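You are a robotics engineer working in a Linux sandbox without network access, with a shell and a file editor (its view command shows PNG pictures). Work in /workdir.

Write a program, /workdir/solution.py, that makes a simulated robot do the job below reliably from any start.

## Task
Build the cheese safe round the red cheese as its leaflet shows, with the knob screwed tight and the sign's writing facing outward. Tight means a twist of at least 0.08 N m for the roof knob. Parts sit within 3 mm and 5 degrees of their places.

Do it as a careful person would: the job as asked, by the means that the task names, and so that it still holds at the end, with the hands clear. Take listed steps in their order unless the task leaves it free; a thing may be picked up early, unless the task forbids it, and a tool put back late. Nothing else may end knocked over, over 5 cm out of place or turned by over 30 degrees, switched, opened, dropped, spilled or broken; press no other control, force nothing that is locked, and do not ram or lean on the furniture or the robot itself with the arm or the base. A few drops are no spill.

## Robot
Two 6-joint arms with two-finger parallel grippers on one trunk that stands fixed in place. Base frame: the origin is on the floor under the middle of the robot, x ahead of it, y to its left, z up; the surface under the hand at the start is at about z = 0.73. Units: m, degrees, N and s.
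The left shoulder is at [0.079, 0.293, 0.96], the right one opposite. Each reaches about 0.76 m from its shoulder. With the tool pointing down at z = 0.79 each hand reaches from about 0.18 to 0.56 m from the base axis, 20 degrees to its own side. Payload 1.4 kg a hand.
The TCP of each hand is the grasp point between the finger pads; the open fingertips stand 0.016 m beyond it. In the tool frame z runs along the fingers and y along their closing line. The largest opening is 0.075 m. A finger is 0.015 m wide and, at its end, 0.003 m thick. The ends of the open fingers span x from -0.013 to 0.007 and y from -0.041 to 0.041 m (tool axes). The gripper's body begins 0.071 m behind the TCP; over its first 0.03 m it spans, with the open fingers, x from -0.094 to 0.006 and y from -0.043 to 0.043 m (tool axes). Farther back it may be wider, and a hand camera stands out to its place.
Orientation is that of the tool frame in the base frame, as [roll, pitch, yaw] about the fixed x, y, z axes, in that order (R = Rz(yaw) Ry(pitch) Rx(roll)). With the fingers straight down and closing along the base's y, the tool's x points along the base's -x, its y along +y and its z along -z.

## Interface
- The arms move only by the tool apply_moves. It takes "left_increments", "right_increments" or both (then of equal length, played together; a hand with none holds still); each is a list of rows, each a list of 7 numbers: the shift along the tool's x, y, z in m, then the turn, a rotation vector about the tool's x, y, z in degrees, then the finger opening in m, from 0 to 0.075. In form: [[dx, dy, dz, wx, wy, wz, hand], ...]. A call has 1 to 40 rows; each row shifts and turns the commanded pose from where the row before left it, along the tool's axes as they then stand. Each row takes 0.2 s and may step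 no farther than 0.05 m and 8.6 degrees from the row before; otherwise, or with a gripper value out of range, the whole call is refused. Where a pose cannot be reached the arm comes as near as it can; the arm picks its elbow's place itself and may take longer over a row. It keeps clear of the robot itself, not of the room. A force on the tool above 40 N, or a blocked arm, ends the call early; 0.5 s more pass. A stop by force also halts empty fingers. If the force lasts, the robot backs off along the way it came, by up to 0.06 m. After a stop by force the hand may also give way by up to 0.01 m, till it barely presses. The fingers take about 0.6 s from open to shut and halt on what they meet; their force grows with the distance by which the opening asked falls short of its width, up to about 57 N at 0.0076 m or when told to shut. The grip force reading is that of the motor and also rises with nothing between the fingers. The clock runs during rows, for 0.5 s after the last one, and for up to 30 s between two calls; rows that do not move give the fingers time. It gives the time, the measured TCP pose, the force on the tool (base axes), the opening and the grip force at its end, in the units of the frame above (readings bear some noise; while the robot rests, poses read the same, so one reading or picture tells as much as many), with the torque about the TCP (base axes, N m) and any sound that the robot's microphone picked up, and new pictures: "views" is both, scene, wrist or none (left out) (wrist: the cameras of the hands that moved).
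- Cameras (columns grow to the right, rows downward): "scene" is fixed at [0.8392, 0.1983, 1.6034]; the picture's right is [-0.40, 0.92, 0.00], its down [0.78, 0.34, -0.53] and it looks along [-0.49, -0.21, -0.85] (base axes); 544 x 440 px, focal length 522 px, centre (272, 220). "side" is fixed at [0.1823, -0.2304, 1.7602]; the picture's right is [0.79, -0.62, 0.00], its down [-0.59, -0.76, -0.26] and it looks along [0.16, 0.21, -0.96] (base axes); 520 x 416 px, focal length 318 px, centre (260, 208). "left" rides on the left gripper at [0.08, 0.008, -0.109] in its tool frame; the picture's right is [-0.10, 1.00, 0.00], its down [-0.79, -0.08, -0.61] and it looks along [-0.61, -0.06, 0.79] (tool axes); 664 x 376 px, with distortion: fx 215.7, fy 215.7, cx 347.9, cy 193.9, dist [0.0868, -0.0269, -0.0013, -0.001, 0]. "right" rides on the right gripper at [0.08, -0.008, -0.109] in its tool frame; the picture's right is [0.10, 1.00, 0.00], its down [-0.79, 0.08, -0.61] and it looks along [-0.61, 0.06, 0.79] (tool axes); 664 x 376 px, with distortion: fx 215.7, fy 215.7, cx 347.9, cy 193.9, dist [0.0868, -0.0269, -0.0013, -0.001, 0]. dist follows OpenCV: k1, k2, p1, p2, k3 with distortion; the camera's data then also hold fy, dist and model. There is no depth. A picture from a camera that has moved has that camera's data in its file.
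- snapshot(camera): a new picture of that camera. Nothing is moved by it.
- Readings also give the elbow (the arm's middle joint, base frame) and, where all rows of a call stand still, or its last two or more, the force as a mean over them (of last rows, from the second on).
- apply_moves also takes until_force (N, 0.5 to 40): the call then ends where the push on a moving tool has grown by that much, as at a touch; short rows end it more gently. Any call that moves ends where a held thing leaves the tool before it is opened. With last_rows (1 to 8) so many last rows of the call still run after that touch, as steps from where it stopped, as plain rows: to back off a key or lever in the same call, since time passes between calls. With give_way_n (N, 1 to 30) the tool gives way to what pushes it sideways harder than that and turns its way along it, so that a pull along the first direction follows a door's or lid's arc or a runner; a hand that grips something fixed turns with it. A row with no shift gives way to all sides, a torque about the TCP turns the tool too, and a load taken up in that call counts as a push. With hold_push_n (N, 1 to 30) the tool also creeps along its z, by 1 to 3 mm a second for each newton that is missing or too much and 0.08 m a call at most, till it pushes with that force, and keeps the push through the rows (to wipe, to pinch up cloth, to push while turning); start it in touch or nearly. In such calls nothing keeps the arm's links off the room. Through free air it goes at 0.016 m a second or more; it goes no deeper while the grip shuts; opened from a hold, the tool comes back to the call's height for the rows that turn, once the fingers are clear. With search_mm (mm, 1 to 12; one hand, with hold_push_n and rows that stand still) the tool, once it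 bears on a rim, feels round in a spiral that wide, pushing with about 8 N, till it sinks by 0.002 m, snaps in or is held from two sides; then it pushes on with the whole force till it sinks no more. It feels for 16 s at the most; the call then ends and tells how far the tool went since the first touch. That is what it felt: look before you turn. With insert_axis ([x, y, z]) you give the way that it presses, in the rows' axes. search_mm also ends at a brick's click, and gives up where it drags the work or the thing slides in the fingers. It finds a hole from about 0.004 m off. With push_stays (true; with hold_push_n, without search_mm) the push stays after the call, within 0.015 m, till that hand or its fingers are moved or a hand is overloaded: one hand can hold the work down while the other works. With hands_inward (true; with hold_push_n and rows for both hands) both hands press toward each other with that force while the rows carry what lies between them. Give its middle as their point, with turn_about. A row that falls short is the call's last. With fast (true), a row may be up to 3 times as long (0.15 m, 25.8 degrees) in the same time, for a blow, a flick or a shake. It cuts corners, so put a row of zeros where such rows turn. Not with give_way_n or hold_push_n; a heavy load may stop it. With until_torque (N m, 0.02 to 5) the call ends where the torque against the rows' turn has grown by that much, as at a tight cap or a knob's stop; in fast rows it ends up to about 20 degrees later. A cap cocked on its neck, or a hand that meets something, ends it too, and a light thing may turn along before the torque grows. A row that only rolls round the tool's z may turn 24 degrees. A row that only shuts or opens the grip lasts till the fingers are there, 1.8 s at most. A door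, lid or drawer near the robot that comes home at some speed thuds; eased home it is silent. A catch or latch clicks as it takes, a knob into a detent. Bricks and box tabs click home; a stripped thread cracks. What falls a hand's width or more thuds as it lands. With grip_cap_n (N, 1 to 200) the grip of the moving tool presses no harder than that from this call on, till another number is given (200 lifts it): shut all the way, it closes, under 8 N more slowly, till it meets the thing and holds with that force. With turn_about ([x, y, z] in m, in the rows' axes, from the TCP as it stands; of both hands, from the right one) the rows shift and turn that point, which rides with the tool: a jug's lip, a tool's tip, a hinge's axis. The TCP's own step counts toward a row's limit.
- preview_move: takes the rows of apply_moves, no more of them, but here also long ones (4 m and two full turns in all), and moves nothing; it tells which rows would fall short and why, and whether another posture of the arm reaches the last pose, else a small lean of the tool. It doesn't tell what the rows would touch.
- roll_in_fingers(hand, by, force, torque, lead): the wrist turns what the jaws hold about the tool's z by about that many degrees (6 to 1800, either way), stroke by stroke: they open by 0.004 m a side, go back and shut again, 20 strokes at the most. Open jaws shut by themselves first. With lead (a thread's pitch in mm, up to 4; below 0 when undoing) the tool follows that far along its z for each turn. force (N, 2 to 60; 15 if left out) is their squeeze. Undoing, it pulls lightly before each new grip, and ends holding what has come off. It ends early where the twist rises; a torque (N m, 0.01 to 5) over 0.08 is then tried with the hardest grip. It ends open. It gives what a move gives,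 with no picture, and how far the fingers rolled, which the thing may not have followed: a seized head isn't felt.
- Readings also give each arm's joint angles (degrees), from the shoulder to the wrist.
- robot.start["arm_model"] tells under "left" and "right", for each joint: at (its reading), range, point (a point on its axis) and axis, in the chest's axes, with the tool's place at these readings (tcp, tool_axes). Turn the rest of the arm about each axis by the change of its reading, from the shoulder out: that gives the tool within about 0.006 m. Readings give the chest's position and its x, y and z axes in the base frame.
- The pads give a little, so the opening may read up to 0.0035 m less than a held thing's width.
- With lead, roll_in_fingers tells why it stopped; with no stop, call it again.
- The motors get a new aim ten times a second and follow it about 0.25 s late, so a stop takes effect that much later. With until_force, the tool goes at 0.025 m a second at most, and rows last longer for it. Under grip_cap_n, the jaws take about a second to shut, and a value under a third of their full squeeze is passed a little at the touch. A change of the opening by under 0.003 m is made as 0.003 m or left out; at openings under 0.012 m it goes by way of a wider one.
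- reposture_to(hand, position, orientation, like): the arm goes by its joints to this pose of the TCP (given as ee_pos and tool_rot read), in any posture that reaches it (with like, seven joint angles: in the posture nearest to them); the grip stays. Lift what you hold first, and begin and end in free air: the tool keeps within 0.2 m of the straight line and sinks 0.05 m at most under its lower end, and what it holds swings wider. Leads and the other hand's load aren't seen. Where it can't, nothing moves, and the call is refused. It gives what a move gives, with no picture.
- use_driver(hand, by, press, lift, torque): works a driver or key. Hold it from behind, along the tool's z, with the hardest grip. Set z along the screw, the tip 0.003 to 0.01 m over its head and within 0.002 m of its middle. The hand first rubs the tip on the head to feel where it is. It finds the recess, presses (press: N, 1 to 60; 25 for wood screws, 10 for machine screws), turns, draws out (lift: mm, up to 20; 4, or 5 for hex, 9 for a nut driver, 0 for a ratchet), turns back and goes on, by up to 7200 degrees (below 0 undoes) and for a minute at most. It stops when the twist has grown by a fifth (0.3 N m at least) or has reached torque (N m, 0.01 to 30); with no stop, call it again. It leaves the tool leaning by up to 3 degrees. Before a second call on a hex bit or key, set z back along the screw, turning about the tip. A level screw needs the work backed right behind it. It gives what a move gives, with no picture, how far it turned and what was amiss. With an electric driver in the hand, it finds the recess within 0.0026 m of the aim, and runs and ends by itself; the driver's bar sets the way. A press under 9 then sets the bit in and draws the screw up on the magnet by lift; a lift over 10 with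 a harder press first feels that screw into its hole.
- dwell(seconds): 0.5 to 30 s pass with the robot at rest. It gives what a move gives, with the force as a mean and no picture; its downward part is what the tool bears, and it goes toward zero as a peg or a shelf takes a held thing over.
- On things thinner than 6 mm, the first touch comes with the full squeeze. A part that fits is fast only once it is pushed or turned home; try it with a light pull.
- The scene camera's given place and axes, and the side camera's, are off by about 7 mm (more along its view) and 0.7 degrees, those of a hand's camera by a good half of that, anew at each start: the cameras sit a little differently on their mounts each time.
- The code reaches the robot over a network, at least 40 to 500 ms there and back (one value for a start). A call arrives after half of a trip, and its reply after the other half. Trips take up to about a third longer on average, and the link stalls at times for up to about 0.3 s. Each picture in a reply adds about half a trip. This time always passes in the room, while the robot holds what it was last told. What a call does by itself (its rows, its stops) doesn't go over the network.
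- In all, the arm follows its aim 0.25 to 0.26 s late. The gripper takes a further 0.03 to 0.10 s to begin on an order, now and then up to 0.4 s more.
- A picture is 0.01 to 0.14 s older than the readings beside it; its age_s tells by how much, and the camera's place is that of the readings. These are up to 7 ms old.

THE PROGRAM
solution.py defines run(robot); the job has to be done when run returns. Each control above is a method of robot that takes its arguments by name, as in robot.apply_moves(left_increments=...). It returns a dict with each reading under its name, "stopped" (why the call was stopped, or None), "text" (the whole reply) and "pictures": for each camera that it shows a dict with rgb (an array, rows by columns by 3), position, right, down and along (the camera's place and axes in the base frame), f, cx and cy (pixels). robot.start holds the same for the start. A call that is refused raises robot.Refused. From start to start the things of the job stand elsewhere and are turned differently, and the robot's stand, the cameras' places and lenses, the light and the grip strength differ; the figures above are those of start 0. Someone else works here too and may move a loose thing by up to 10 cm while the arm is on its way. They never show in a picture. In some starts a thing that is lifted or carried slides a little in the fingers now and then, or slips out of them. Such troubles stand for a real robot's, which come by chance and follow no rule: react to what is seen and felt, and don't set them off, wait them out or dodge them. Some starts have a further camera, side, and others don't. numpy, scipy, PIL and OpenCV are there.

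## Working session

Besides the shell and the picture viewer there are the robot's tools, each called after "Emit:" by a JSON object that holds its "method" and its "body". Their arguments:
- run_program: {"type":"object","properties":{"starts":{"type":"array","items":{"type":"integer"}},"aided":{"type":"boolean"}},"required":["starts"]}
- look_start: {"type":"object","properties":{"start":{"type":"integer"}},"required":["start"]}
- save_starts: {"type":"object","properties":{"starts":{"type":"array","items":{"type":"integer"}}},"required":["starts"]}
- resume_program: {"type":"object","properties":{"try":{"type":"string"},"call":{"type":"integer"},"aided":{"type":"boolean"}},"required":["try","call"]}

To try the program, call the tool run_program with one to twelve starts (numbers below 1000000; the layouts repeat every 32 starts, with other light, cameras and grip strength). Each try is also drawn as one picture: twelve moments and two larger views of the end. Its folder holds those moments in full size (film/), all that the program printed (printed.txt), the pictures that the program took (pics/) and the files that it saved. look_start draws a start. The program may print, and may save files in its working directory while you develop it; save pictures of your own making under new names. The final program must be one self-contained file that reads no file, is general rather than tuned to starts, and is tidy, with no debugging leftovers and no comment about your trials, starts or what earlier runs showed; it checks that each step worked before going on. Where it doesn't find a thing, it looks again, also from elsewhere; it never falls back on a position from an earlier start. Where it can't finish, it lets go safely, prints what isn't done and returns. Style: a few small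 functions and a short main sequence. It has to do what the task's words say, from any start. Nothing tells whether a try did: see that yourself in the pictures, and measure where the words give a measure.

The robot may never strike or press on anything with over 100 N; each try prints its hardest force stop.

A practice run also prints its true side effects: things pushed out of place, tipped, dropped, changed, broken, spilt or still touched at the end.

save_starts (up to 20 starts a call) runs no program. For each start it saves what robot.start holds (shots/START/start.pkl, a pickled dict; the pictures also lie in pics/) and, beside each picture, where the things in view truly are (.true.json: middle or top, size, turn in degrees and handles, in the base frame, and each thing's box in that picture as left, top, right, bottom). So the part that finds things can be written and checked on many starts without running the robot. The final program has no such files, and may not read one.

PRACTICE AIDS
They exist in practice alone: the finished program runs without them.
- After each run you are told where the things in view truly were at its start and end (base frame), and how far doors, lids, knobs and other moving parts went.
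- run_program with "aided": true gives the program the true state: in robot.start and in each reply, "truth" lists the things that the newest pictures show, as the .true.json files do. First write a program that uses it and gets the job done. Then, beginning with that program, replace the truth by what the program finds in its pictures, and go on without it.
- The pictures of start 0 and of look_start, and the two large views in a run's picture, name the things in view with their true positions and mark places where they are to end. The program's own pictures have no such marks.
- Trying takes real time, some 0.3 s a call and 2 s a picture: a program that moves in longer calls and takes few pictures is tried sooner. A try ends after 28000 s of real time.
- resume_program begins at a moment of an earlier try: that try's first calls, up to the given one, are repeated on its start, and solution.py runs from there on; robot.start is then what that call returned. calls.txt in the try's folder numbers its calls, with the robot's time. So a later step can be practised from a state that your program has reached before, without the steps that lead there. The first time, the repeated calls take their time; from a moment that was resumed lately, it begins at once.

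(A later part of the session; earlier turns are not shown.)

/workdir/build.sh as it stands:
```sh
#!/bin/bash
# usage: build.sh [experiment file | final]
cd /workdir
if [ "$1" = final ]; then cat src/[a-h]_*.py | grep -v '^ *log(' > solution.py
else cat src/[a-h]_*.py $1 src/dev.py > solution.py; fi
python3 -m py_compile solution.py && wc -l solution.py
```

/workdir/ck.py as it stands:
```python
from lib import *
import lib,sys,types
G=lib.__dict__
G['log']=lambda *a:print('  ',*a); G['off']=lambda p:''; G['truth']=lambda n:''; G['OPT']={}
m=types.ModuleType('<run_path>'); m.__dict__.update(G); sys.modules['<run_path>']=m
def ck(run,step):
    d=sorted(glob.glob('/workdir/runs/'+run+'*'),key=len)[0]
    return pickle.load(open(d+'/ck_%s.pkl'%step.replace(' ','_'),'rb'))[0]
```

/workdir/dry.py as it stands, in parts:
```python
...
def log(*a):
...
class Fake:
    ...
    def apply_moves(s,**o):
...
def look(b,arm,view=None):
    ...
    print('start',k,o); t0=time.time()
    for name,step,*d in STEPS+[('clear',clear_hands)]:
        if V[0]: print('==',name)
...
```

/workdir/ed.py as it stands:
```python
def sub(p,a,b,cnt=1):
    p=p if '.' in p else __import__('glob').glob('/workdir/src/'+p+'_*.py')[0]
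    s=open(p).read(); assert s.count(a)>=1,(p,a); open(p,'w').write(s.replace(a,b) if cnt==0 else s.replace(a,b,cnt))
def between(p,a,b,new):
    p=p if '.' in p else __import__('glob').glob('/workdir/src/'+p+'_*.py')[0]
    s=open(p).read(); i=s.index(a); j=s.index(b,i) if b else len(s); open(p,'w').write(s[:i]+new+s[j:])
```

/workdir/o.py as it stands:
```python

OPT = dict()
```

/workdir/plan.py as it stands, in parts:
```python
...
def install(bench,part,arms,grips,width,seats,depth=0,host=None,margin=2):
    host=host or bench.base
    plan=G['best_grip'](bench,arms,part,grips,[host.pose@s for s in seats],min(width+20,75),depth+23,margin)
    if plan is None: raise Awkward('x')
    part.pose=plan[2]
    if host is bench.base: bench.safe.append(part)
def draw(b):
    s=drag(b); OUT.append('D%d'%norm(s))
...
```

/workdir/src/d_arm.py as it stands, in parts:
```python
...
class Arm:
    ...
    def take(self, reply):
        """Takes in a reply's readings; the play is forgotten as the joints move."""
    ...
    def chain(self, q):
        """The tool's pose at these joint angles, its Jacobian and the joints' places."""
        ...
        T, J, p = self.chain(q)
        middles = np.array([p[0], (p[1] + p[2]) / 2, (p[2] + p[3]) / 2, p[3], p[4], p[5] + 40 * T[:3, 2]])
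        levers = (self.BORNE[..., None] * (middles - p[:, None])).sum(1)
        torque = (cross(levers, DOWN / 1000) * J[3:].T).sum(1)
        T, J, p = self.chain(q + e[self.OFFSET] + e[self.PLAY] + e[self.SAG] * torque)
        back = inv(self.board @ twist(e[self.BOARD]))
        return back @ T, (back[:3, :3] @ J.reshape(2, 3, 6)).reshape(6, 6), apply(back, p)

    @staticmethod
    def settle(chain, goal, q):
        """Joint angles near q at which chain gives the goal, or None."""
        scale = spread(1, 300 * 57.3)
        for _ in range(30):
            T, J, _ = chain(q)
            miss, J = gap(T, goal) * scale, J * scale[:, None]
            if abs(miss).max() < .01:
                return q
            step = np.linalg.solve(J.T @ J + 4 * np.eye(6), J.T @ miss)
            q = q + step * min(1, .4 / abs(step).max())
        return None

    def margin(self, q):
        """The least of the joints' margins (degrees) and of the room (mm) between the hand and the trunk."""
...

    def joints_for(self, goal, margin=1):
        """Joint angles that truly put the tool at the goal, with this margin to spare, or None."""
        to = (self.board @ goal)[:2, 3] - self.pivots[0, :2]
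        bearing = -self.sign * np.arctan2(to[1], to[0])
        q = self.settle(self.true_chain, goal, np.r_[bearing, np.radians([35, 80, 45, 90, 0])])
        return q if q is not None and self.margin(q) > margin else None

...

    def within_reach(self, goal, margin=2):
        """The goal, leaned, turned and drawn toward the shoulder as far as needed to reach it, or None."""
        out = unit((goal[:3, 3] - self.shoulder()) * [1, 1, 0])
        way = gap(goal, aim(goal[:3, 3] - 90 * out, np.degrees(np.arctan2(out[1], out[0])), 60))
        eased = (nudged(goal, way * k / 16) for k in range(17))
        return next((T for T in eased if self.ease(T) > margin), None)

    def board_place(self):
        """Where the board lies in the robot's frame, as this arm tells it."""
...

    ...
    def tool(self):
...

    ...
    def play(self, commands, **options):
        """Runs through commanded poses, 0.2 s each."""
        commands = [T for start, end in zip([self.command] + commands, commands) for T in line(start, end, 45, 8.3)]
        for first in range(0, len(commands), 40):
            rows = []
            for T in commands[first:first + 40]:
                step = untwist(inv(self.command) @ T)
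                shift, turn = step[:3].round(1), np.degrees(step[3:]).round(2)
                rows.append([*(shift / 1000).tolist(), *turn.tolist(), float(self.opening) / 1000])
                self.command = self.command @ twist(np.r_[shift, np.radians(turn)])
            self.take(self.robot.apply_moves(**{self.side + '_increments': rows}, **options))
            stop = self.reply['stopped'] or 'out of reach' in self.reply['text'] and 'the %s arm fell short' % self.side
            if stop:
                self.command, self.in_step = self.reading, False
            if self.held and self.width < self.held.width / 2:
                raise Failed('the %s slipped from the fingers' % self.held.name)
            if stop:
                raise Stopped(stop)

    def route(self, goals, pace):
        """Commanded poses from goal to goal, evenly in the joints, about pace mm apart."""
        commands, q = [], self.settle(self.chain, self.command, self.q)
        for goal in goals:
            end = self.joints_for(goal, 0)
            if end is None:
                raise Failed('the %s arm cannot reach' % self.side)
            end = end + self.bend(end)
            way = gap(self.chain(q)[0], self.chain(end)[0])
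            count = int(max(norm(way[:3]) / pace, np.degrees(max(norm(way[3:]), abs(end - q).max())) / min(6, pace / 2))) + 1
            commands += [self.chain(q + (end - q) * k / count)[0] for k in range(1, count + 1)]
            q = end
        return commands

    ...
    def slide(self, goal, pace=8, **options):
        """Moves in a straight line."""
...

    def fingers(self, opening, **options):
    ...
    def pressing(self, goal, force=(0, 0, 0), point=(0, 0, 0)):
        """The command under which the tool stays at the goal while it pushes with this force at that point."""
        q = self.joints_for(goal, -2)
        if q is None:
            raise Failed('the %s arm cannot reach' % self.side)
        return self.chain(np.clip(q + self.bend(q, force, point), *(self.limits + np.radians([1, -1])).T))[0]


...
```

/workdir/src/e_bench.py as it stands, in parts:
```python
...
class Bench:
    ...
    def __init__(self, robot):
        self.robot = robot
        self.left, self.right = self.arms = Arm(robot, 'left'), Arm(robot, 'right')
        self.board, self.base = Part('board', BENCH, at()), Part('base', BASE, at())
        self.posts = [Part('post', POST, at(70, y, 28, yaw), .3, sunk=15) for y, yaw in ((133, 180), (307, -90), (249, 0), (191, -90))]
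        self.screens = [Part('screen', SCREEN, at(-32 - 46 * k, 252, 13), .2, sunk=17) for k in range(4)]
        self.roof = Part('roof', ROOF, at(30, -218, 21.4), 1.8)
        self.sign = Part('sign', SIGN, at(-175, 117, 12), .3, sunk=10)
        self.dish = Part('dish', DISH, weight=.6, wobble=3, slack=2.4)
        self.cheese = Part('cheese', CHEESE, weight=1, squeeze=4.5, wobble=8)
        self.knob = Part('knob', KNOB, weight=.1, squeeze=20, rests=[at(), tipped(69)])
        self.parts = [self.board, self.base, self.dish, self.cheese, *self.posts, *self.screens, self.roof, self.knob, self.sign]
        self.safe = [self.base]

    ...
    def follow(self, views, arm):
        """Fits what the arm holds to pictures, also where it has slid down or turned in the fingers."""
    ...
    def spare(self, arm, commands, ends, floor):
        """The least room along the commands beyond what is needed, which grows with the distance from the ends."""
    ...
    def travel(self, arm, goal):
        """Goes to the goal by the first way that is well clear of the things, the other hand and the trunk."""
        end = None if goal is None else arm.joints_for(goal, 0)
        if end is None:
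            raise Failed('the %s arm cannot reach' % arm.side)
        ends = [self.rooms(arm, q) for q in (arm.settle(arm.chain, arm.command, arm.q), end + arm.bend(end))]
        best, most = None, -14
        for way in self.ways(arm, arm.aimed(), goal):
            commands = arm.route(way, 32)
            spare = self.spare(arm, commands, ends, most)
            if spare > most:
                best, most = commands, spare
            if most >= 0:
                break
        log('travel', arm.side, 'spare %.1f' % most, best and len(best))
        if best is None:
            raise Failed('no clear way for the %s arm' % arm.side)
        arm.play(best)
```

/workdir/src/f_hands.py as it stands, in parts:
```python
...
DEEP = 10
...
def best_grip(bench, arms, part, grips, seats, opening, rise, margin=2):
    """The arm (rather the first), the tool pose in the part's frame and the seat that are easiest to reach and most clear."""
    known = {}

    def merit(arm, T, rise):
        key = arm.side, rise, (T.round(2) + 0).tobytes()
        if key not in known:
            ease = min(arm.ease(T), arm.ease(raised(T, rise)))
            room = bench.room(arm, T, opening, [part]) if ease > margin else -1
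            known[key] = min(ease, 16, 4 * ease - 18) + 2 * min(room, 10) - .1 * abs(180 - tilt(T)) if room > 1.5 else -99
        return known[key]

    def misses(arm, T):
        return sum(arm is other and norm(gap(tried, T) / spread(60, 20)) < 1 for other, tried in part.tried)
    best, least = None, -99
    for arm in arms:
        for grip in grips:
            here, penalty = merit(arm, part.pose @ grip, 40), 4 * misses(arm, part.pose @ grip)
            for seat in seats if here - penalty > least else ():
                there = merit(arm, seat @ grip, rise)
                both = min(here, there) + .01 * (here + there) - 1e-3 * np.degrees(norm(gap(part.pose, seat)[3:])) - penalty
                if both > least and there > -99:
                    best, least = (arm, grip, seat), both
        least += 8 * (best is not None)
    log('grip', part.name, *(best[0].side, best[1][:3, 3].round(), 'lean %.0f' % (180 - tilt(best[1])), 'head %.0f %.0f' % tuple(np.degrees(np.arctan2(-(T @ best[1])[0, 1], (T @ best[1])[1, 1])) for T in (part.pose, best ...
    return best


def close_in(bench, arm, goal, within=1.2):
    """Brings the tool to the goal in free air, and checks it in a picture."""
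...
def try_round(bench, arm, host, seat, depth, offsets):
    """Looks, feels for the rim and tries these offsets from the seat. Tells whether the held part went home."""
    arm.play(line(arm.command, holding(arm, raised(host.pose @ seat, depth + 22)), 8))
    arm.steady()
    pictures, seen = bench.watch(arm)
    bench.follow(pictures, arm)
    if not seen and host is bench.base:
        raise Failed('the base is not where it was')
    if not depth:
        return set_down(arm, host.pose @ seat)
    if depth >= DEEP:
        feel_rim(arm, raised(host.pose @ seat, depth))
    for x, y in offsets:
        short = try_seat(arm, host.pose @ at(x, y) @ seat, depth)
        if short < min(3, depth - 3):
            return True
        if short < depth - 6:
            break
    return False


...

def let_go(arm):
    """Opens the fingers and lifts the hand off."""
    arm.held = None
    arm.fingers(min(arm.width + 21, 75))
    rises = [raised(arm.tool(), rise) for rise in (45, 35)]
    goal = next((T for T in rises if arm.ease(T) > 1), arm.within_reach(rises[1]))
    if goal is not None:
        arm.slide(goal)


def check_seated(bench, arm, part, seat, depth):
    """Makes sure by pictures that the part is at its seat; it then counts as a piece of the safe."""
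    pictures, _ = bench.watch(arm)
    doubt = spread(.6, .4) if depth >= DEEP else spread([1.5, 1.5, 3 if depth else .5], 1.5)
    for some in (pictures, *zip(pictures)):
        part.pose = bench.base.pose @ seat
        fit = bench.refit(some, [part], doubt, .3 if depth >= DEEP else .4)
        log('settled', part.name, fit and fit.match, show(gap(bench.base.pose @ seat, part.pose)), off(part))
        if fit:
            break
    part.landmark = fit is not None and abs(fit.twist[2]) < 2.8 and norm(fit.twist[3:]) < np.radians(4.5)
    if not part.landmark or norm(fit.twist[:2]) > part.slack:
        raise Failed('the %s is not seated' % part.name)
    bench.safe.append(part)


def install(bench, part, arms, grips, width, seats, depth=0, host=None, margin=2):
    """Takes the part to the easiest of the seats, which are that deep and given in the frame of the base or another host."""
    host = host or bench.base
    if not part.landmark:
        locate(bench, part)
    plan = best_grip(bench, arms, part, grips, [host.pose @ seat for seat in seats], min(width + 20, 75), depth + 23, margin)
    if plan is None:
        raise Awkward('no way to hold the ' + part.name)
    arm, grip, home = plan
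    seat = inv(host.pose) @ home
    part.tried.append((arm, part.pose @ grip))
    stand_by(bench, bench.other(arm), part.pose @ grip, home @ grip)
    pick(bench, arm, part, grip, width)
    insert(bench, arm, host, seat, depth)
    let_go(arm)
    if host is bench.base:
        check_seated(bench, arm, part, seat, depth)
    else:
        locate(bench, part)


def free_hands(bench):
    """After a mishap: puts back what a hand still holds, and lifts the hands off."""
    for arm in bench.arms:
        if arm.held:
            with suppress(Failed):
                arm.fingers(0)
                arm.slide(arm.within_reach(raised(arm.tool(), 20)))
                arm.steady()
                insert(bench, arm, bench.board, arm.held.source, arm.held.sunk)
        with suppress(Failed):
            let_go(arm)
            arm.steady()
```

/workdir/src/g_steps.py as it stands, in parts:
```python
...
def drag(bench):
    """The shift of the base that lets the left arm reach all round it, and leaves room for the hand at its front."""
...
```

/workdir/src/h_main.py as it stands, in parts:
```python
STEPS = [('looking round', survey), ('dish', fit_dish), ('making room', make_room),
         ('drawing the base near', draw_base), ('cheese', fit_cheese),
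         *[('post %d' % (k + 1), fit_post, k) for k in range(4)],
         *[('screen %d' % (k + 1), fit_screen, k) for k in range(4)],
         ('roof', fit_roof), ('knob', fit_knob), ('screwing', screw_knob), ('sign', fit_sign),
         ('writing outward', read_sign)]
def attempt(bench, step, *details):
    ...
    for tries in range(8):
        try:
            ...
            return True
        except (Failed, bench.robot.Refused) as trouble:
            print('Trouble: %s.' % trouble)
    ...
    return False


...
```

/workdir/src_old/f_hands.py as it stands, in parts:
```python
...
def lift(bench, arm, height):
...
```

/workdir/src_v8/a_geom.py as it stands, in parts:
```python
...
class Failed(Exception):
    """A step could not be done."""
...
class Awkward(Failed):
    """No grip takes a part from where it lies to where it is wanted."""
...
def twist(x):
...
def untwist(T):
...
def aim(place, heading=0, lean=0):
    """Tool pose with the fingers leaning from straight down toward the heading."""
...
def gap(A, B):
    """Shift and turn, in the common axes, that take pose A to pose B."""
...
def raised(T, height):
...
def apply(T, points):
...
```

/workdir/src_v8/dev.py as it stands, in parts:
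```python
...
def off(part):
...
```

```bash
cd /workdir; cp -r src src_v9; cat > e5.py <<'E'
from ed import *
sub('f',"""        if short < min(3, depth - 3):
            return True
""","""        if depth < DEEP and short > 3:
            bench.follow([bench.look(arm)], arm)
            short = gap(host.pose @ seat, arm.held.pose)[2]
            log('tried %.1f' % short, 'seen')
        if short < min(3, depth - 3):
            return True
""")
sub('f',"""    part.landmark = fit is not None and abs(fit.twist[2]) < 2.8 and norm(fit.twist[3:]) < np.radians(4.5)
""","""    rise = apply(part.pose - bench.base.pose @ seat, part.corners)[:, 2]
    part.landmark = fit is not None and abs(rise).max() < 3 and norm(fit.twist[3:]) < np.radians(4.5)
""")
sub('d','''    @staticmethod
    def settle(chain, goal, q):
        """Joint angles near q at which chain gives the goal, or None."""''','''    def settle(self, chain, goal, q):
        """Joint angles near q at which chain gives the goal."""''')
sub('d',"""            q = q + step * min(1, .4 / abs(step).max())
        return None
""","""            q = q + step * min(1, .4 / abs(step).max())
        raise Failed('the %s arm cannot reach' % self.side)
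""")
between('d',"    def joints_for(","    def within_reach(",'''    def joints_for(self, goal, margin=0):
        """Joint angles that truly put the tool at the goal, with this margin to spare."""
        to = (self.board @ goal)[:2, 3] - self.pivots[0, :2]
        bearing = -self.sign * np.arctan2(to[1], to[0])
        q = self.settle(self.true_chain, goal, np.r_[bearing, np.radians([35, 80, 45, 90, 0])])
        if self.margin(q) <= margin:
            raise Failed('the %s arm is at its limits' % self.side)
        return q

    def ease(self, goal):
        """The margin with the tool at the goal, both as the joints read and as they truly stand; below 0 out of reach."""
        try:
            read = self.joints_for(goal)
            return min(self.margin(read), self.margin(self.settle(self.chain, self.site @ goal, read)))
        except Failed:
            return -1

''')
sub('d',"""            end = self.joints_for(goal, 0)
            if end is None:
                raise Failed('the %s arm cannot reach' % self.side)
""","""            end = self.joints_for(goal)
""")
sub('d',"""        q = self.joints_for(goal, -2)
        if q is None:
            raise Failed('the %s arm cannot reach' % self.side)
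""","""        q = self.joints_for(goal, -2)
""")
between('d',"        for first in range(0, len(commands), 40):","            stop = self.reply",'''        for first in range(0, len(commands), 40):
            rows, command = [], self.command
            for T in commands[first:first + 40]:
                step = untwist(inv(command) @ T)
                shift, turn = step[:3].round(1), np.degrees(step[3:]).round(2)
                rows.append([*(shift / 1000).tolist(), *turn.tolist(), float(self.opening) / 1000])
                command = command @ twist(np.r_[shift, np.radians(turn)])
            try:
                reply = self.robot.apply_moves(**{self.side + '_increments': rows}, **options)
            except self.robot.Refused as refusal:
                raise Failed(refusal) from refusal
            self.command = command
            self.take(reply)
''')
sub('e',"""        end = None if goal is None else arm.joints_for(goal, 0)
        if end is None:
            raise Failed('the %s arm cannot reach' % arm.side)
""","""        if goal is None:
            raise Failed('the %s arm cannot reach' % arm.side)
        end = arm.joints_for(goal)
""")
sub('h',"except (Failed, bench.robot.Refused) as trouble:","except Failed as trouble:")
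sub('e',"""        self.robot = robot
        self.left""","""        self.left""")
between('f',"def let_go(arm):","def check_seated(",'''def lift(arm, *heights):
    """Raises the hand by the first of these heights that it reaches, or else as well as it can."""
    rises = [raised(arm.tool(), height) for height in heights]
    goal = next((T for T in rises if arm.ease(T) > 1), arm.within_reach(rises[-1]))
    if goal is not None:
        arm.slide(goal)


def let_go(arm):
    """Opens the fingers and lifts the hand off."""
    arm.held = None
    arm.fingers(min(arm.width + 21, 75))
    lift(arm, 45, 35)


''')
sub('f',"                arm.slide(arm.within_reach(raised(arm.tool(), 20)))\n","                lift(arm, 20)\n")
sub('f',"    if plan is None:\n        raise Awkward('no way to hold the ' + part.name)\n    arm, grip, home = plan\n","")
sub('f',"    plan = best_grip(bench, arms, part, grips, [host.pose @ seat for seat in seats], min(width + 20, 75), depth + 23, margin)\n",
"    homes = [host.pose @ seat for seat in seats]\n    arm, grip, home = best_grip(bench, arms, part, grips, homes, min(width + 20, 75), depth + 23, margin)\n")
sub('f',"""if best else ())
    return best
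""","""if best else ())
    if best is None:
        raise Awkward('no way to hold the ' + part.name)
    return best
""")
sub('plan.py',"    if plan is None: raise Awkward('x')\n","")
sub('dry.py',"for name,step,*d in STEPS+","for name,step,*d in STEPS[:-1]+")
E
python3 e5.py; ./build.sh o.py; export OMP_NUM_THREADS=1; cat > t46.py <<'E'
from ck import *
for d in sorted(glob.glob('runs/03[23]*')):
    b=ck(d[5:],'making room'); arm=b.left
    probe = arm.within_reach(aim((-60, 100, 100), -20, 30))
    print(d[-2:],(arm.chain(arm.joints_for(probe))[0][:3, 3] - probe[:3, 3] - arm.pivots[0])[:2].round(), (arm.board_place()-arm.pivots[0])[:2].round(),(arm.site[:3,3]-arm.pivots[0])[:2].round(),norm(drag(b)).round(),end='; ')
print(arm.pivots[0])
E
python3 t46.py; grep -n "joints_for" src/*.py | cut -c1-140
```

```text
1577 solution.py
34 [ 474. -331.] [ 475. -326.] [ 476. -322.] 90.0; 37 [ 475. -280.] [ 477. -276.] [ 475. -273.] 90.0; 53 [ 426. -276.] [ 426. -274.] [ 426. -274.] 45.0; 55 [ 423. -377.] [ 422. -373.] [ 423. -373.] 45.0; 56 [ 376. -425.] [ 377. -424.] [ 376. -422.] 0.0; 71 [ 477. -324.] [ 474. -324.] [ 475. -319.] 90.0; 80 [ 464. -443.] [ 472. -432.] [ 474. -427.] 90.0; 86 [ 420. -386.] [ 425. -377.] [ 425. -372.] 45.0; 38 [ 426. -322.] [ 426. -323.] [ 425. -321.] 45.0; 40 [ 480. -316.] [ 475. -320.] [ 475. -319.] 90.0; 43 [ 474. -376.] [ 474. -373.] [ 476. -368.] 90.0; 46 [ 476. -321.] [ 475. -321.] [ 475. -321.] 90.0; 47 [ 475. -375.] [ 474. -373.] [ 475. -371.] 90.0; 49 [ 477. -274.] [ 475. -273.] [ 479. -270.] 90.0; 50 [ 426. -328.] [ 426. -325.] [ 425. -323.] 45.0; 52 [ 476. -367.] [ 474. -369.] [ 477. -371.] 90.0; 57 [ 476. -322.] [ 474. -321.] [ 475. -321.] 90.0; 59 [ 473. -379.] [ 474. -376.] [ 474. -374.] 90.0; 61 [ 477. -366.] [ 475. -370.] [ 475. -368.]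 90.0; 62 [ 477. -331.] [ 476. -327.] [ 476. -324.] 90.0; [ 60.1 300.  918.9]
src/d_arm.py:91:    def joints_for(self, goal, margin=0):
src/d_arm.py:103:            read = self.joints_for(goal)
src/d_arm.py:193:            end = self.joints_for(goal)
src/d_arm.py:234:        q = self.joints_for(goal, -2)
src/e_bench.py:225:        end = arm.joints_for(goal)
src/g_steps.py:39:    origin = arm.chain(arm.joints_for(probe))[0][:3, 3] - probe[:3, 3] - arm.pivots[0]
```

```bash
cd /workdir && wc -l src/*.py && cat build.sh && cat src/a_geom.py src/b_kit.py
```

```text
  186 src/a_geom.py
   68 src/b_kit.py
  163 src/c_vision.py
  242 src/d_arm.py
  115 src/dev.py
  238 src/e_bench.py
  296 src/f_hands.py
  235 src/g_steps.py
   32 src/h_main.py
 1575 total
#!/bin/bash
# usage: build.sh [experiment file | final]
cd /workdir
if [ "$1" = final ]; then cat src/[a-h]_*.py | grep -v '^ *log(' > solution.py
else cat src/[a-h]_*.py $1 src/dev.py > solution.py; fi
python3 -m py_compile solution.py && wc -l solution.py
"""Builds the cheese safe: dish, cheese, posts, screens, roof, knob and sign, in the leaflet's order.

Lengths are in mm. The board frame has its origin on the table under the middle of the base's ring,
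x away from the robot and z up. The hand cameras are located by fitting the edges of a model of the
kit to their pictures, and every fit also refines a model of that arm's errors.
"""
from contextlib import suppress
from functools import lru_cache
from itertools import accumulate

import cv2
import numpy as np
from numpy.linalg import inv, norm
from scipy.ndimage import gaussian_filter1d
from scipy.spatial.transform import Rotation


class Failed(Exception):
    """A step could not be done."""


class Stopped(Failed):
    """The robot ended a move early."""


class Awkward(Failed):
    """No grip takes a part from where it lies to where it is wanted."""


# ---------------------------------------------------------------- poses

DOWN = np.array([0, 0, -1.])


def pose(turn=np.eye(3), place=(0, 0, 0)):
    T = np.eye(4)
    T[:3, :3], T[:3, 3] = turn, place
    return T


def twist(x):
    return pose(cv2.Rodrigues(np.array(x[3:], float))[0], x[:3])


def untwist(T):
    return np.r_[T[:3, 3], Rotation.from_matrix(T[:3, :3]).as_rotvec()]


def at(x=0, y=0, z=0, yaw=0):
    return twist([x, y, z, 0, 0, np.radians(yaw)])


def aim(place, heading=0, lean=0):
    """Tool pose with the fingers leaning from straight down toward the heading."""
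    return at(*place, heading) @ tipped(180 - lean)


def gap(A, B):
    """Shift and turn, in the common axes, that take pose A to pose B."""
    return np.r_[B[:3, 3] - A[:3, 3], Rotation.from_matrix(B[:3, :3] @ A[:3, :3].T).as_rotvec()]


def nudged(T, step):
    return pose(twist(step)[:3, :3] @ T[:3, :3], T[:3, 3] + step[:3])


def raised(T, height):
    return at(z=height) @ T


def tipped(angle):
    return twist([0, 0, 0, 0, np.radians(angle), 0])


def tilt(T):
    return np.degrees(np.arccos(np.clip(T[2, 2], -1, 1)))


def heading_of(tool):
    return np.degrees(np.arctan2(-tool[0, 1], tool[1, 1]))


def apply(T, points):
    return np.asarray(points) @ T[:3, :3].T + T[:3, 3]


def cross(a, b):
    return a[..., [1, 2, 0]] * b[..., [2, 0, 1]] - a[..., [2, 0, 1]] * b[..., [1, 2, 0]]


def unit(v):
    return v / np.maximum(norm(v, axis=-1, keepdims=True), 1e-12)


def slope(f, x, steps):
    """Jacobian of f at x by forward differences."""
    here = f(x)
    return np.stack([(f(x + d) - here) / d.sum() for d in np.diag(steps)], -1)


def spread(shift, turn):
    """Six standard deviations from those of the shift (mm) and the turn (degrees)."""
    return np.r_[np.ones(3) * shift, np.ones(3) * np.radians(turn)]


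def flat(shift, turn):
    """As spread, for a thing that can only slide and turn on the table."""
    return spread([shift, shift, .01], [.01, .01, turn])


# ---------------------------------------------------------------- shapes

class Solid:
    """Convex solid between two polygons. edges: 'all', the 'outline', the 'top' ones or 'none' show in pictures."""

    def __init__(self, low, high, colour, edges='all'):
        low, high = np.array(low, float), np.array(high, float)
        n = len(low)
        k = np.arange(n)
        after = (k + 1) % n
        self.corners, self.colour = np.vstack([low, high]), np.array(colour, float)
        self.middle = self.corners.mean(0)
        self.radius = norm(self.corners - self.middle, axis=1).max()
        normals = np.vstack([np.cross(high[after] - low, high - low[after]),
                             np.cross(low, low[after]).sum(0), np.cross(high, high[after]).sum(0)])
        faces = np.vstack([(low + high + low[after] + high[after]) / 4, low.mean(0), high.mean(0)])
        self.normals = unit(normals * np.sign(((faces - self.middle) * normals).sum(1))[:, None])
        self.offsets = (self.normals * faces).sum(1)
        table = np.r_[np.c_[k + n, after + n, k, 0 * k + n + 1], np.c_[k, after, k, 0 * k + n],
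                      np.c_[after, after + n, k, after]]
        self.edges, self.creased = table[:{'top': n, 'none': 0}.get(edges)], edges != 'outline'
        self.outline = np.vstack([np.linspace(a, b, int(norm(b - a) / 6) + 2) for a, b in self.corners[table[::1 + n // 8, :2]]])


def box(x0, x1, y0, y1, z0, z1, colour, edges='all'):
    outline = [(x0, y0), (x1, y0), (x1, y1), (x0, y1)]
    return Solid([(*p, z0) for p in outline], [(*p, z1) for p in outline], colour, edges)


def block(x, y, half_x, half_y, z0, z1, colour, edges='all'):
    return box(x - half_x, x + half_x, y - half_y, y + half_y, z0, z1, colour, edges)


def drum(r0, r1, z0, z1, colour, x=0, y=0, edges='all'):
    n = 32 if r0 > 8 else 16
    a = np.arange(n) * 2 * np.pi / n
    ring = np.c_[np.cos(a), np.sin(a), 0 * a] * (1 + (np.pi / n) ** 2 / 3)
    return Solid(ring * r0 + [x, y, z0], ring * r1 + [x, y, z1], colour, edges)


def cast(scene, eye, rays):
    """First hits of rays on a list of (solids, pose): distance, index in the list, normal, colour."""
    count = len(rays)
    depth, which = np.full(count, np.inf), np.full(count, -1)
    normal, colour = np.zeros((count, 3)), np.tile(UNKNOWN, (count, 1))
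    for index, (solids, T) in enumerate(scene):
        start, ways = apply(inv(T), eye), rays @ T[:3, :3]
        for solid in solids:
            to = solid.middle - start
            along = ways @ to
            i = np.flatnonzero((to @ to - along ** 2 < solid.radius ** 2) & (along - solid.radius < depth))
            if not len(i):
                continue
            rate = ways[i] @ solid.normals.T + 1e-12
            cut = (solid.offsets - solid.normals @ start) / rate
            entries = np.where(rate < 0, cut, -np.inf)
            entry = entries.max(1)
            hit = (entry > 30) & (entry < np.minimum(depth[i], np.where(rate > 0, cut, np.inf).min(1)))
            i = i[hit]
            depth[i], which[i], colour[i] = entry[hit], index, solid.colour
            normal[i] = solid.normals[entries[hit].argmax(1)] @ T[:3, :3].T
    return depth, which, normal, colour * (.72 + .28 * np.clip(normal[:, 2:], -.5, 1)) ** 1.3


def clearance(ours, theirs, least=25):
    """Distance between two lists of (solids, pose), if it is under least; below 0 where they cut each other."""
    for scene, other in ((ours, theirs), (theirs, ours)):
        points = np.vstack([apply(T, solid.outline) for solids, T in other for solid in solids])
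        low, high = points.min(0), points.max(0)
        for solids, T in scene:
            for solid in solids:
                middle, reach = apply(T, solid.middle), solid.radius + max(least, 0)
                if norm(middle - np.clip(middle, low, high)) < reach:
                    near = points[((points - middle) ** 2).sum(1) < reach ** 2] - T[:3, 3]
                    least = (near @ (T[:3, :3] @ solid.normals.T) - solid.offsets).max(1).min(initial=least)
    return least

# ---------------------------------------------------------------- the kit

GREEN, WALNUT, PINE, LIME = (92, 130, 92), (128, 85, 65), (200, 150, 90), (215, 210, 195)
CHINA, WAX, SLATE, STEEL = (215, 213, 208), (150, 50, 44), (60, 60, 64), (170, 170, 170)
TABLE, HOLE, MESH, UNKNOWN = (200, 168, 120), (30, 20, 15), (120, 105, 85), (170., 155., 135.)
GROOVE = (100, 72, 38)

BOARD_TOP, BASE_TOP, POST_LENGTH, TENON, PITCH = 10, 34, 95, 15, 62
POST_TOP = BASE_TOP + POST_LENGTH
CORNERS = [(1, -1), (1, 1), (-1, -1), (-1, 1)]

BENCH = [box(-240, 500, -550, 700, -20, 0, TABLE, 'none'), box(-207.4, 116.8, -317.2, 341.7, 0, 10, GREEN),
         block(70.1, 220, 18, 105, 10, 27.8, PINE), block(-101, 252, 86, 65, 10, 30, PINE),
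         block(-175, 117, 10, 32, 10, 22, PINE)]
BASE = [box(-101, 80, -80, 80, 10, 34, WALNUT), drum(43.5, 43.5, 34, 39, WALNUT),
        block(-89, 0, 3.2, 27, 33, 34.05, HOLE, 'top'),
        *[block(PITCH * a, PITCH * b, 7.5, 7.5, 33, 34.05, HOLE, 'top') for a, b in CORNERS]]
DISH = [drum(36.5, 38, 0, 20, CHINA), drum(33.8, 33.8, 19, 20.05, (125, 123, 120), edges='top')]
CHEESE = [drum(28, 28, 6, 35, WAX, edges='outline'), drum(23, 28, 0, 6, WAX, edges='none'),
          drum(28, 23, 35, 41, WAX, edges='top')]
POST = [box(-12, 6, -12, 6, 0, 95, PINE), box(6, 12, -12, -4.2, 0, 95, PINE), box(-12, -4.2, 6, 12, 0, 95, PINE),
        box(4.2, 12, 4.2, 12, 0, 95, PINE), drum(4, 4, 95, 101.5, PINE, -1, -1), block(0, 0, 7, 7, -15, 0, PINE),
        box(6, 11.7, -4.2, 4.2, 0, 94, GROOVE, 'none'), box(-4.2, 4.2, 6, 11.7, 0, 94, GROOVE, 'none')]
SCREEN = [block(0, 0, 3.5, 55, 80.5, 94, LIME), block(0, 0, 3.5, 55, 0, 13.5, LIME),
          block(0, -48.2, 3.5, 6.8, 13.5, 80.5, LIME), block(0, 48.2, 3.5, 6.8, 13.5, 80.5, LIME),
          block(0, 0, .4, 42, 13, 81, MESH, 'none')]
ROOF = [block(0, 0, 80, 80, 0, 12, WALNUT), drum(2.5, 2.5, 12, 25, STEEL),
        *[drum(4.8, 4.8, 11, 12.05, HOLE, 63 * a, 63 * b, 'top') for a, b in CORNERS]]
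KNOB = [drum(9, 9.5, 0, 17, PINE), drum(16, 16, 17, 26, PINE), drum(16, 12, 26, 30, PINE)]
SIGN = [block(0, 0, 2.5, 26, 0, 46, SLATE)]

# Sections of a finger in the tool frame: z, back x, front x, inner y, outer y.
FINGER = [(16, -4.2, 5.2, 0, 2.6), (9, -12.1, 5.6, 0, 4), (-9.4, -27.6, 5.1, .5, 7.3),
          (-51.9, -65.4, 6, 3.3, 23.9), (-63, -70, 7.5, 1.8, 23.7)]
PALM = [box(-94, 8, -50, 50, -101, -60, SLATE, 'none'), drum(32, 32, -230, -101, SLATE, -44, 0, 'none'),
        box(77, 100, -19, 19, -131, -108, SLATE, 'none'), box(-20, 80, -12, 12, -128, -116, SLATE, 'none')]


@lru_cache(None)
def hand_shape(opening):
    solids = list(PALM)
    for side in (-1, 1):
        cuts = [[(x, side * (opening / 2 + y), z) for x, y in ((back, inner), (front, inner), (front, outer), (back, outer))]
                for z, back, front, inner, outer in FINGER]
        solids += [Solid(a, b, SLATE) for a, b in zip(cuts, cuts[1:])]
    return solids


class Part:
    """A thing on the bench. While held, pose follows the hand by grip; a landmark helps to locate the cameras.

    weight and squeeze are in N. rests are the ways in which it can lie, and wobble is how far (degrees) off them.
    source is the pose from which it was last taken, sunk how deep it stood in a holder there, slack how far
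    it may sit off its seat, and tried lists the arms and tool poses that were set to take it.
    """

    def __init__(self, name, solids, place=None, weight=0, squeeze=200, rests=(at(),), wobble=2, sunk=0, slack=3.5):
        self.name, self.solids, self.pose, self.weight, self.squeeze = name, solids, place, weight, squeeze
        self.rests, self.wobble, self.sunk, self.slack = rests, wobble, sunk, slack
        self.landmark, self.source, self.grip, self.width = place is not None, place, None, None
        self.tried = []
        self.corners = np.vstack([solid.corners for solid in solids])
        self.middle = (self.corners.min(0) + self.corners.max(0)) / 2

    def resting(self, turn, x, y, z):
        """Its pose, turned like this, with its middle over x, y and its lowest point at z."""
        return at(*[x, y] - apply(turn, self.middle)[:2], z - apply(turn, self.corners)[:, 2].min()) @ turn
```

```bash
cd /workdir && cat src/c_vision.py
```

```text
# ---------------------------------------------------------------- pictures

def tint(rgb):
    """Redness, yellowness and brightness, as logarithms."""
    red, green, blue = np.moveaxis(np.log(rgb + 12), -1, 0)
    return np.stack([red - green, green - blue, (red + green + blue) / 3], -1)


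class View:
    """A hand camera's picture, with the camera's pose in the board frame."""

    def __init__(self, picture, camera):
        self.rgb, self.camera = np.asarray(picture['rgb'], np.float32), camera
        self.f, self.lens = picture['f'], picture['dist']
        self.centre = np.array([picture['cx'], picture['cy']]) - .4

    def project(self, points):
        x, y = np.moveaxis(points[..., :2] / np.maximum(points[..., 2:], .1), -1, 0)
        k1, k2, p1, p2 = self.lens[:4]
        r = np.minimum(x * x + y * y, 3)
        gain = 1 + k1 * r + k2 * r * r + 2 * p1 * y + 2 * p2 * x
        return np.stack([x * gain + p2 * r, y * gain + p1 * r], -1) * self.f + self.centre

    def pixels(self, points):
        return self.project(apply(inv(self.camera), points))

    def rays(self, pixels):
        ways = np.concatenate([(pixels - self.centre) / self.f, np.ones_like(pixels[..., :1])], -1)
        for _ in range(8):
            ways[..., :2] += (pixels - self.project(ways)) / self.f * .9
        return unit(ways) @ self.camera[:3, :3].T

    def shows(self, pixels):
        size = np.array(self.rgb.shape[1::-1])
        return ((pixels > 3) & (pixels < size - 4)).all(-1) & (norm(pixels - self.centre, axis=-1) < 1.6 * self.f)


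def sample(image, pixels):
    return cv2.remap(image, pixels.astype(np.float32), None, cv2.INTER_LINEAR, borderMode=cv2.BORDER_REPLICATE)


def edge_points(view, solids, T, spacing):
    """Points and directions, in the board frame, along the outlines and creases that face the camera."""
    eye = apply(inv(T), view.camera[:3, 3])
    ends = []
    for solid in solids:
        a, b, f, g = solid.edges.T
        front = solid.normals @ eye > solid.offsets
        seen = (front[f] != front[g]) | (front[f] & solid.creased & ((solid.normals[f] * solid.normals[g]).sum(1) < .6))
        ends.append(np.hstack([solid.corners[a[seen]], solid.corners[b[seen]]]))
    a, b = np.hsplit(np.vstack(ends), 2)
    lengths = np.minimum(norm(b - a, axis=1) / norm((a + b) / 2 - eye, axis=1) * view.f / spacing, 60)
    marks = np.arange(.5, lengths.sum())
    i = np.searchsorted(np.cumsum(lengths), marks)
    share = (np.cumsum(lengths)[i] - marks) / lengths[i]
    return apply(T, a[i] + share[:, None] * (b - a)[i]), unit(b - a)[i] @ T[:3, :3].T


class Edges:
    """The clearly visible edge points of the tracked shapes, and the picture's edges across each of them."""

    def __init__(self, view, tracked, others, spacing):
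        points, ways = map(np.vstack, zip(*[edge_points(view, *shape, spacing) for shape in tracked]))
        keep = view.shows(view.pixels(points))
        points, ways = points[keep], ways[keep]
        pixels, eye = view.pixels(points), view.camera[:3, 3]
        along, far = view.pixels(points + ways * .1) - pixels, norm(points - eye, axis=1)
        across = unit(along) @ [[0, 1], [-1, 0]]
        probes = pixels + np.array([-2.2, -.4, .4, 2.2])[:, None, None] * across
        depth, which, normal, colour = [a.reshape(4, len(points), *a.shape[1:])
                                        for a in cast(tracked + others, eye, view.rays(probes.reshape(-1, 2)))]
        steps = norm(np.diff(tint(colour), axis=0), axis=-1)
        same = (abs(np.diff(normal, axis=0)).sum(-1) < .6) & (abs(np.diff(colour, axis=0)).sum(-1) < 25) | (steps < .2 * steps[1])
        grazing = 1 / np.clip(3 * abs((normal[1:3] * unit(points - eye)).sum(-1)), .4, 1)
        own = (abs(depth[1:3] - far) < 4 * grazing) & (which[1:3] < len(tracked))
        keep = same[0] & ~same[1] & same[2] & own.any(0) & (depth.min(0) > .93 * far) & (depth[1:3] > far - 3 * grazing).all(0)
        keep &= norm(along, axis=1) > .025 * view.f / far
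        self.view, self.points, self.pixels, self.across = view, points[keep], pixels[keep], across[keep]
        self.contrast = (tint(colour[3]) - tint(colour[0]))[keep]
        self.slack = ([.1, .14, .35] + .35 * abs(self.contrast) + .08 * abs(self.contrast[:, :1])) \
            * np.where((which >= 0).all(0)[keep, None], 1, [3, 3, 2.5])

    def shifts(self, move):
        return ((self.view.pixels(apply(move, self.points)) - self.pixels) * self.across).sum(1)

    def scan(self, reach):
        """Where brightness or colour steps lie within reach (pixels), and how like the expected step each one is."""
        offsets = np.arange(-reach - 3, reach + 3.1, .5)
        line = self.pixels[:, None] + offsets[:, None] * self.across[:, None]
        along = (self.across @ [[0, 1], [-1, 0]])[:, None]
        rgb = gaussian_filter1d(sum(sample(self.view.rgb, line + k * along) for k in (-1, 0, 1)) / 3, 1.2, axis=1)
        contrast = tint(rgb[:, 9:-1]) - tint(rgb[:, 1:-9])
        like = np.exp(-.5 * (((contrast - self.contrast[:, None]) / self.slack[:, None]) ** 2).sum(-1))
        steep = norm(rgb[:, 5:-3] - rgb[:, 3:-5], axis=-1)
        before, here, after = steep[:, :-2], steep[:, 1:-1], steep[:, 2:]
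        peak = np.clip(.25 * (before - after) / np.minimum(before - 2 * here + after, -1e-6), -.5, .5)
        score = (here >= before) * (here > after) * like * here ** 2 / (here ** 2 + 36) * self.view.shows(line[:, 5:-5])
        return offsets[5:-5] + .12 * np.sign(contrast[..., 2]) + peak, score


def nearest_edges(found, score, expected, width):
    """For each point, how far the likeliest edge lies from where it is expected, and its weight."""
    weights = score * np.exp(-.5 * ((found - expected[:, None]) / width) ** 2)
    best = np.arange(len(weights)), weights.argmax(1)
    return found[best] - expected, weights[best]


def likeliest_step(J, score, reach):
    """The step, in standard deviations, at which most points meet a likely edge."""
    def merit(steps, stage):
        width = max(reach / 5 * .7 ** stage, .8)
        soft = np.minimum(gaussian_filter1d(score, 2 * width, axis=1, mode='constant') * 5 * width, 1)
        columns = np.clip(np.rint((steps @ J.T + reach + .5) * 2).astype(int), 0, soft.shape[1] - 1)
        return soft[np.arange(len(J)), columns].mean(1) - .003 * (steps ** 2).sum(1)
    return best_of(merit, J.shape[1], 5, 1200)


def best_of(score, size, stages, count):
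    """Maximises score(steps, stage) by drawing ever closer round the best steps."""
    draw = np.random.default_rng(0)
    best, middle, shape = np.zeros(size), np.zeros(size), np.eye(size)
    for stage in range(stages):
        steps = np.vstack([best, middle + draw.standard_normal((count, size)) @ shape.T])
        top = steps[np.argsort(-score(steps, stage))[:40]]
        best, middle = top[0], (top[0] + top.mean(0)) / 2
        shape = np.linalg.cholesky(np.atleast_2d(np.cov(top.T)) * 1.4 + 1e-6 * np.eye(size))
    return best


class Fit:
    """Moves the tracked shapes, by a twist in the given frame, till their edges lie on those in the pictures.

    doubt is the twist's covariance, or its six standard deviations. Gives the twist, the move in the
    board frame, the information that the pictures hold on the twist, and the mean match (0 to 1).
    """

    def __init__(self, views, tracked, others, frame, doubt, spacing=4):
        root = np.diag(doubt) if np.ndim(doubt) == 1 else np.linalg.cholesky(doubt)
        back = inv(frame)
        x, self.match, self.count, self.information = np.zeros(6), 0, 0, np.zeros((6, 6))

        def move(x):
            return frame @ twist(root @ x) @ back
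        for stage, widths in enumerate(((3, 2.5, 2), (2, 1.5, 1.2, 1), (1, 1, 1))):
            shapes, undo = [(solids, move(x) @ T) for solids, T in tracked], inv(move(x))
            edges = [e for e in (Edges(view, shapes, others, spacing) for view in views) if len(e.points) >= 10]
            if not edges:
                self.match = 0
                break
            J = slope(lambda y: np.concatenate([e.shifts(move(y) @ undo) for e in edges]), x, [1e-3] * 6)
            reach = int(np.clip(2.5 * np.percentile(norm(J, axis=1), 80), 4, (30, 6, 4)[stage]))
            found, score = map(np.vstack, zip(*[e.scan(reach) for e in edges]))
            step = likeliest_step(J, score, reach) if stage == 0 and reach > 4 else np.zeros(6)
            for width in widths:
                miss, weights = nearest_edges(found, score, J @ step, width)
                self.match, self.count = np.minimum(weights / .4, 1).mean(), len(weights)
                weights = 2 * weights / (1 + (2 * miss / width) ** 2)
                H = J.T @ (weights[:, None] * J)
                step = step + np.linalg.solve(H + np.eye(6), J.T @ (weights * miss) - x - step)
            x = x + step
            self.information = inv(root).T @ H @ inv(root)
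        self.twist, self.move, self.surprise = root @ x, move(x), norm(x)
```

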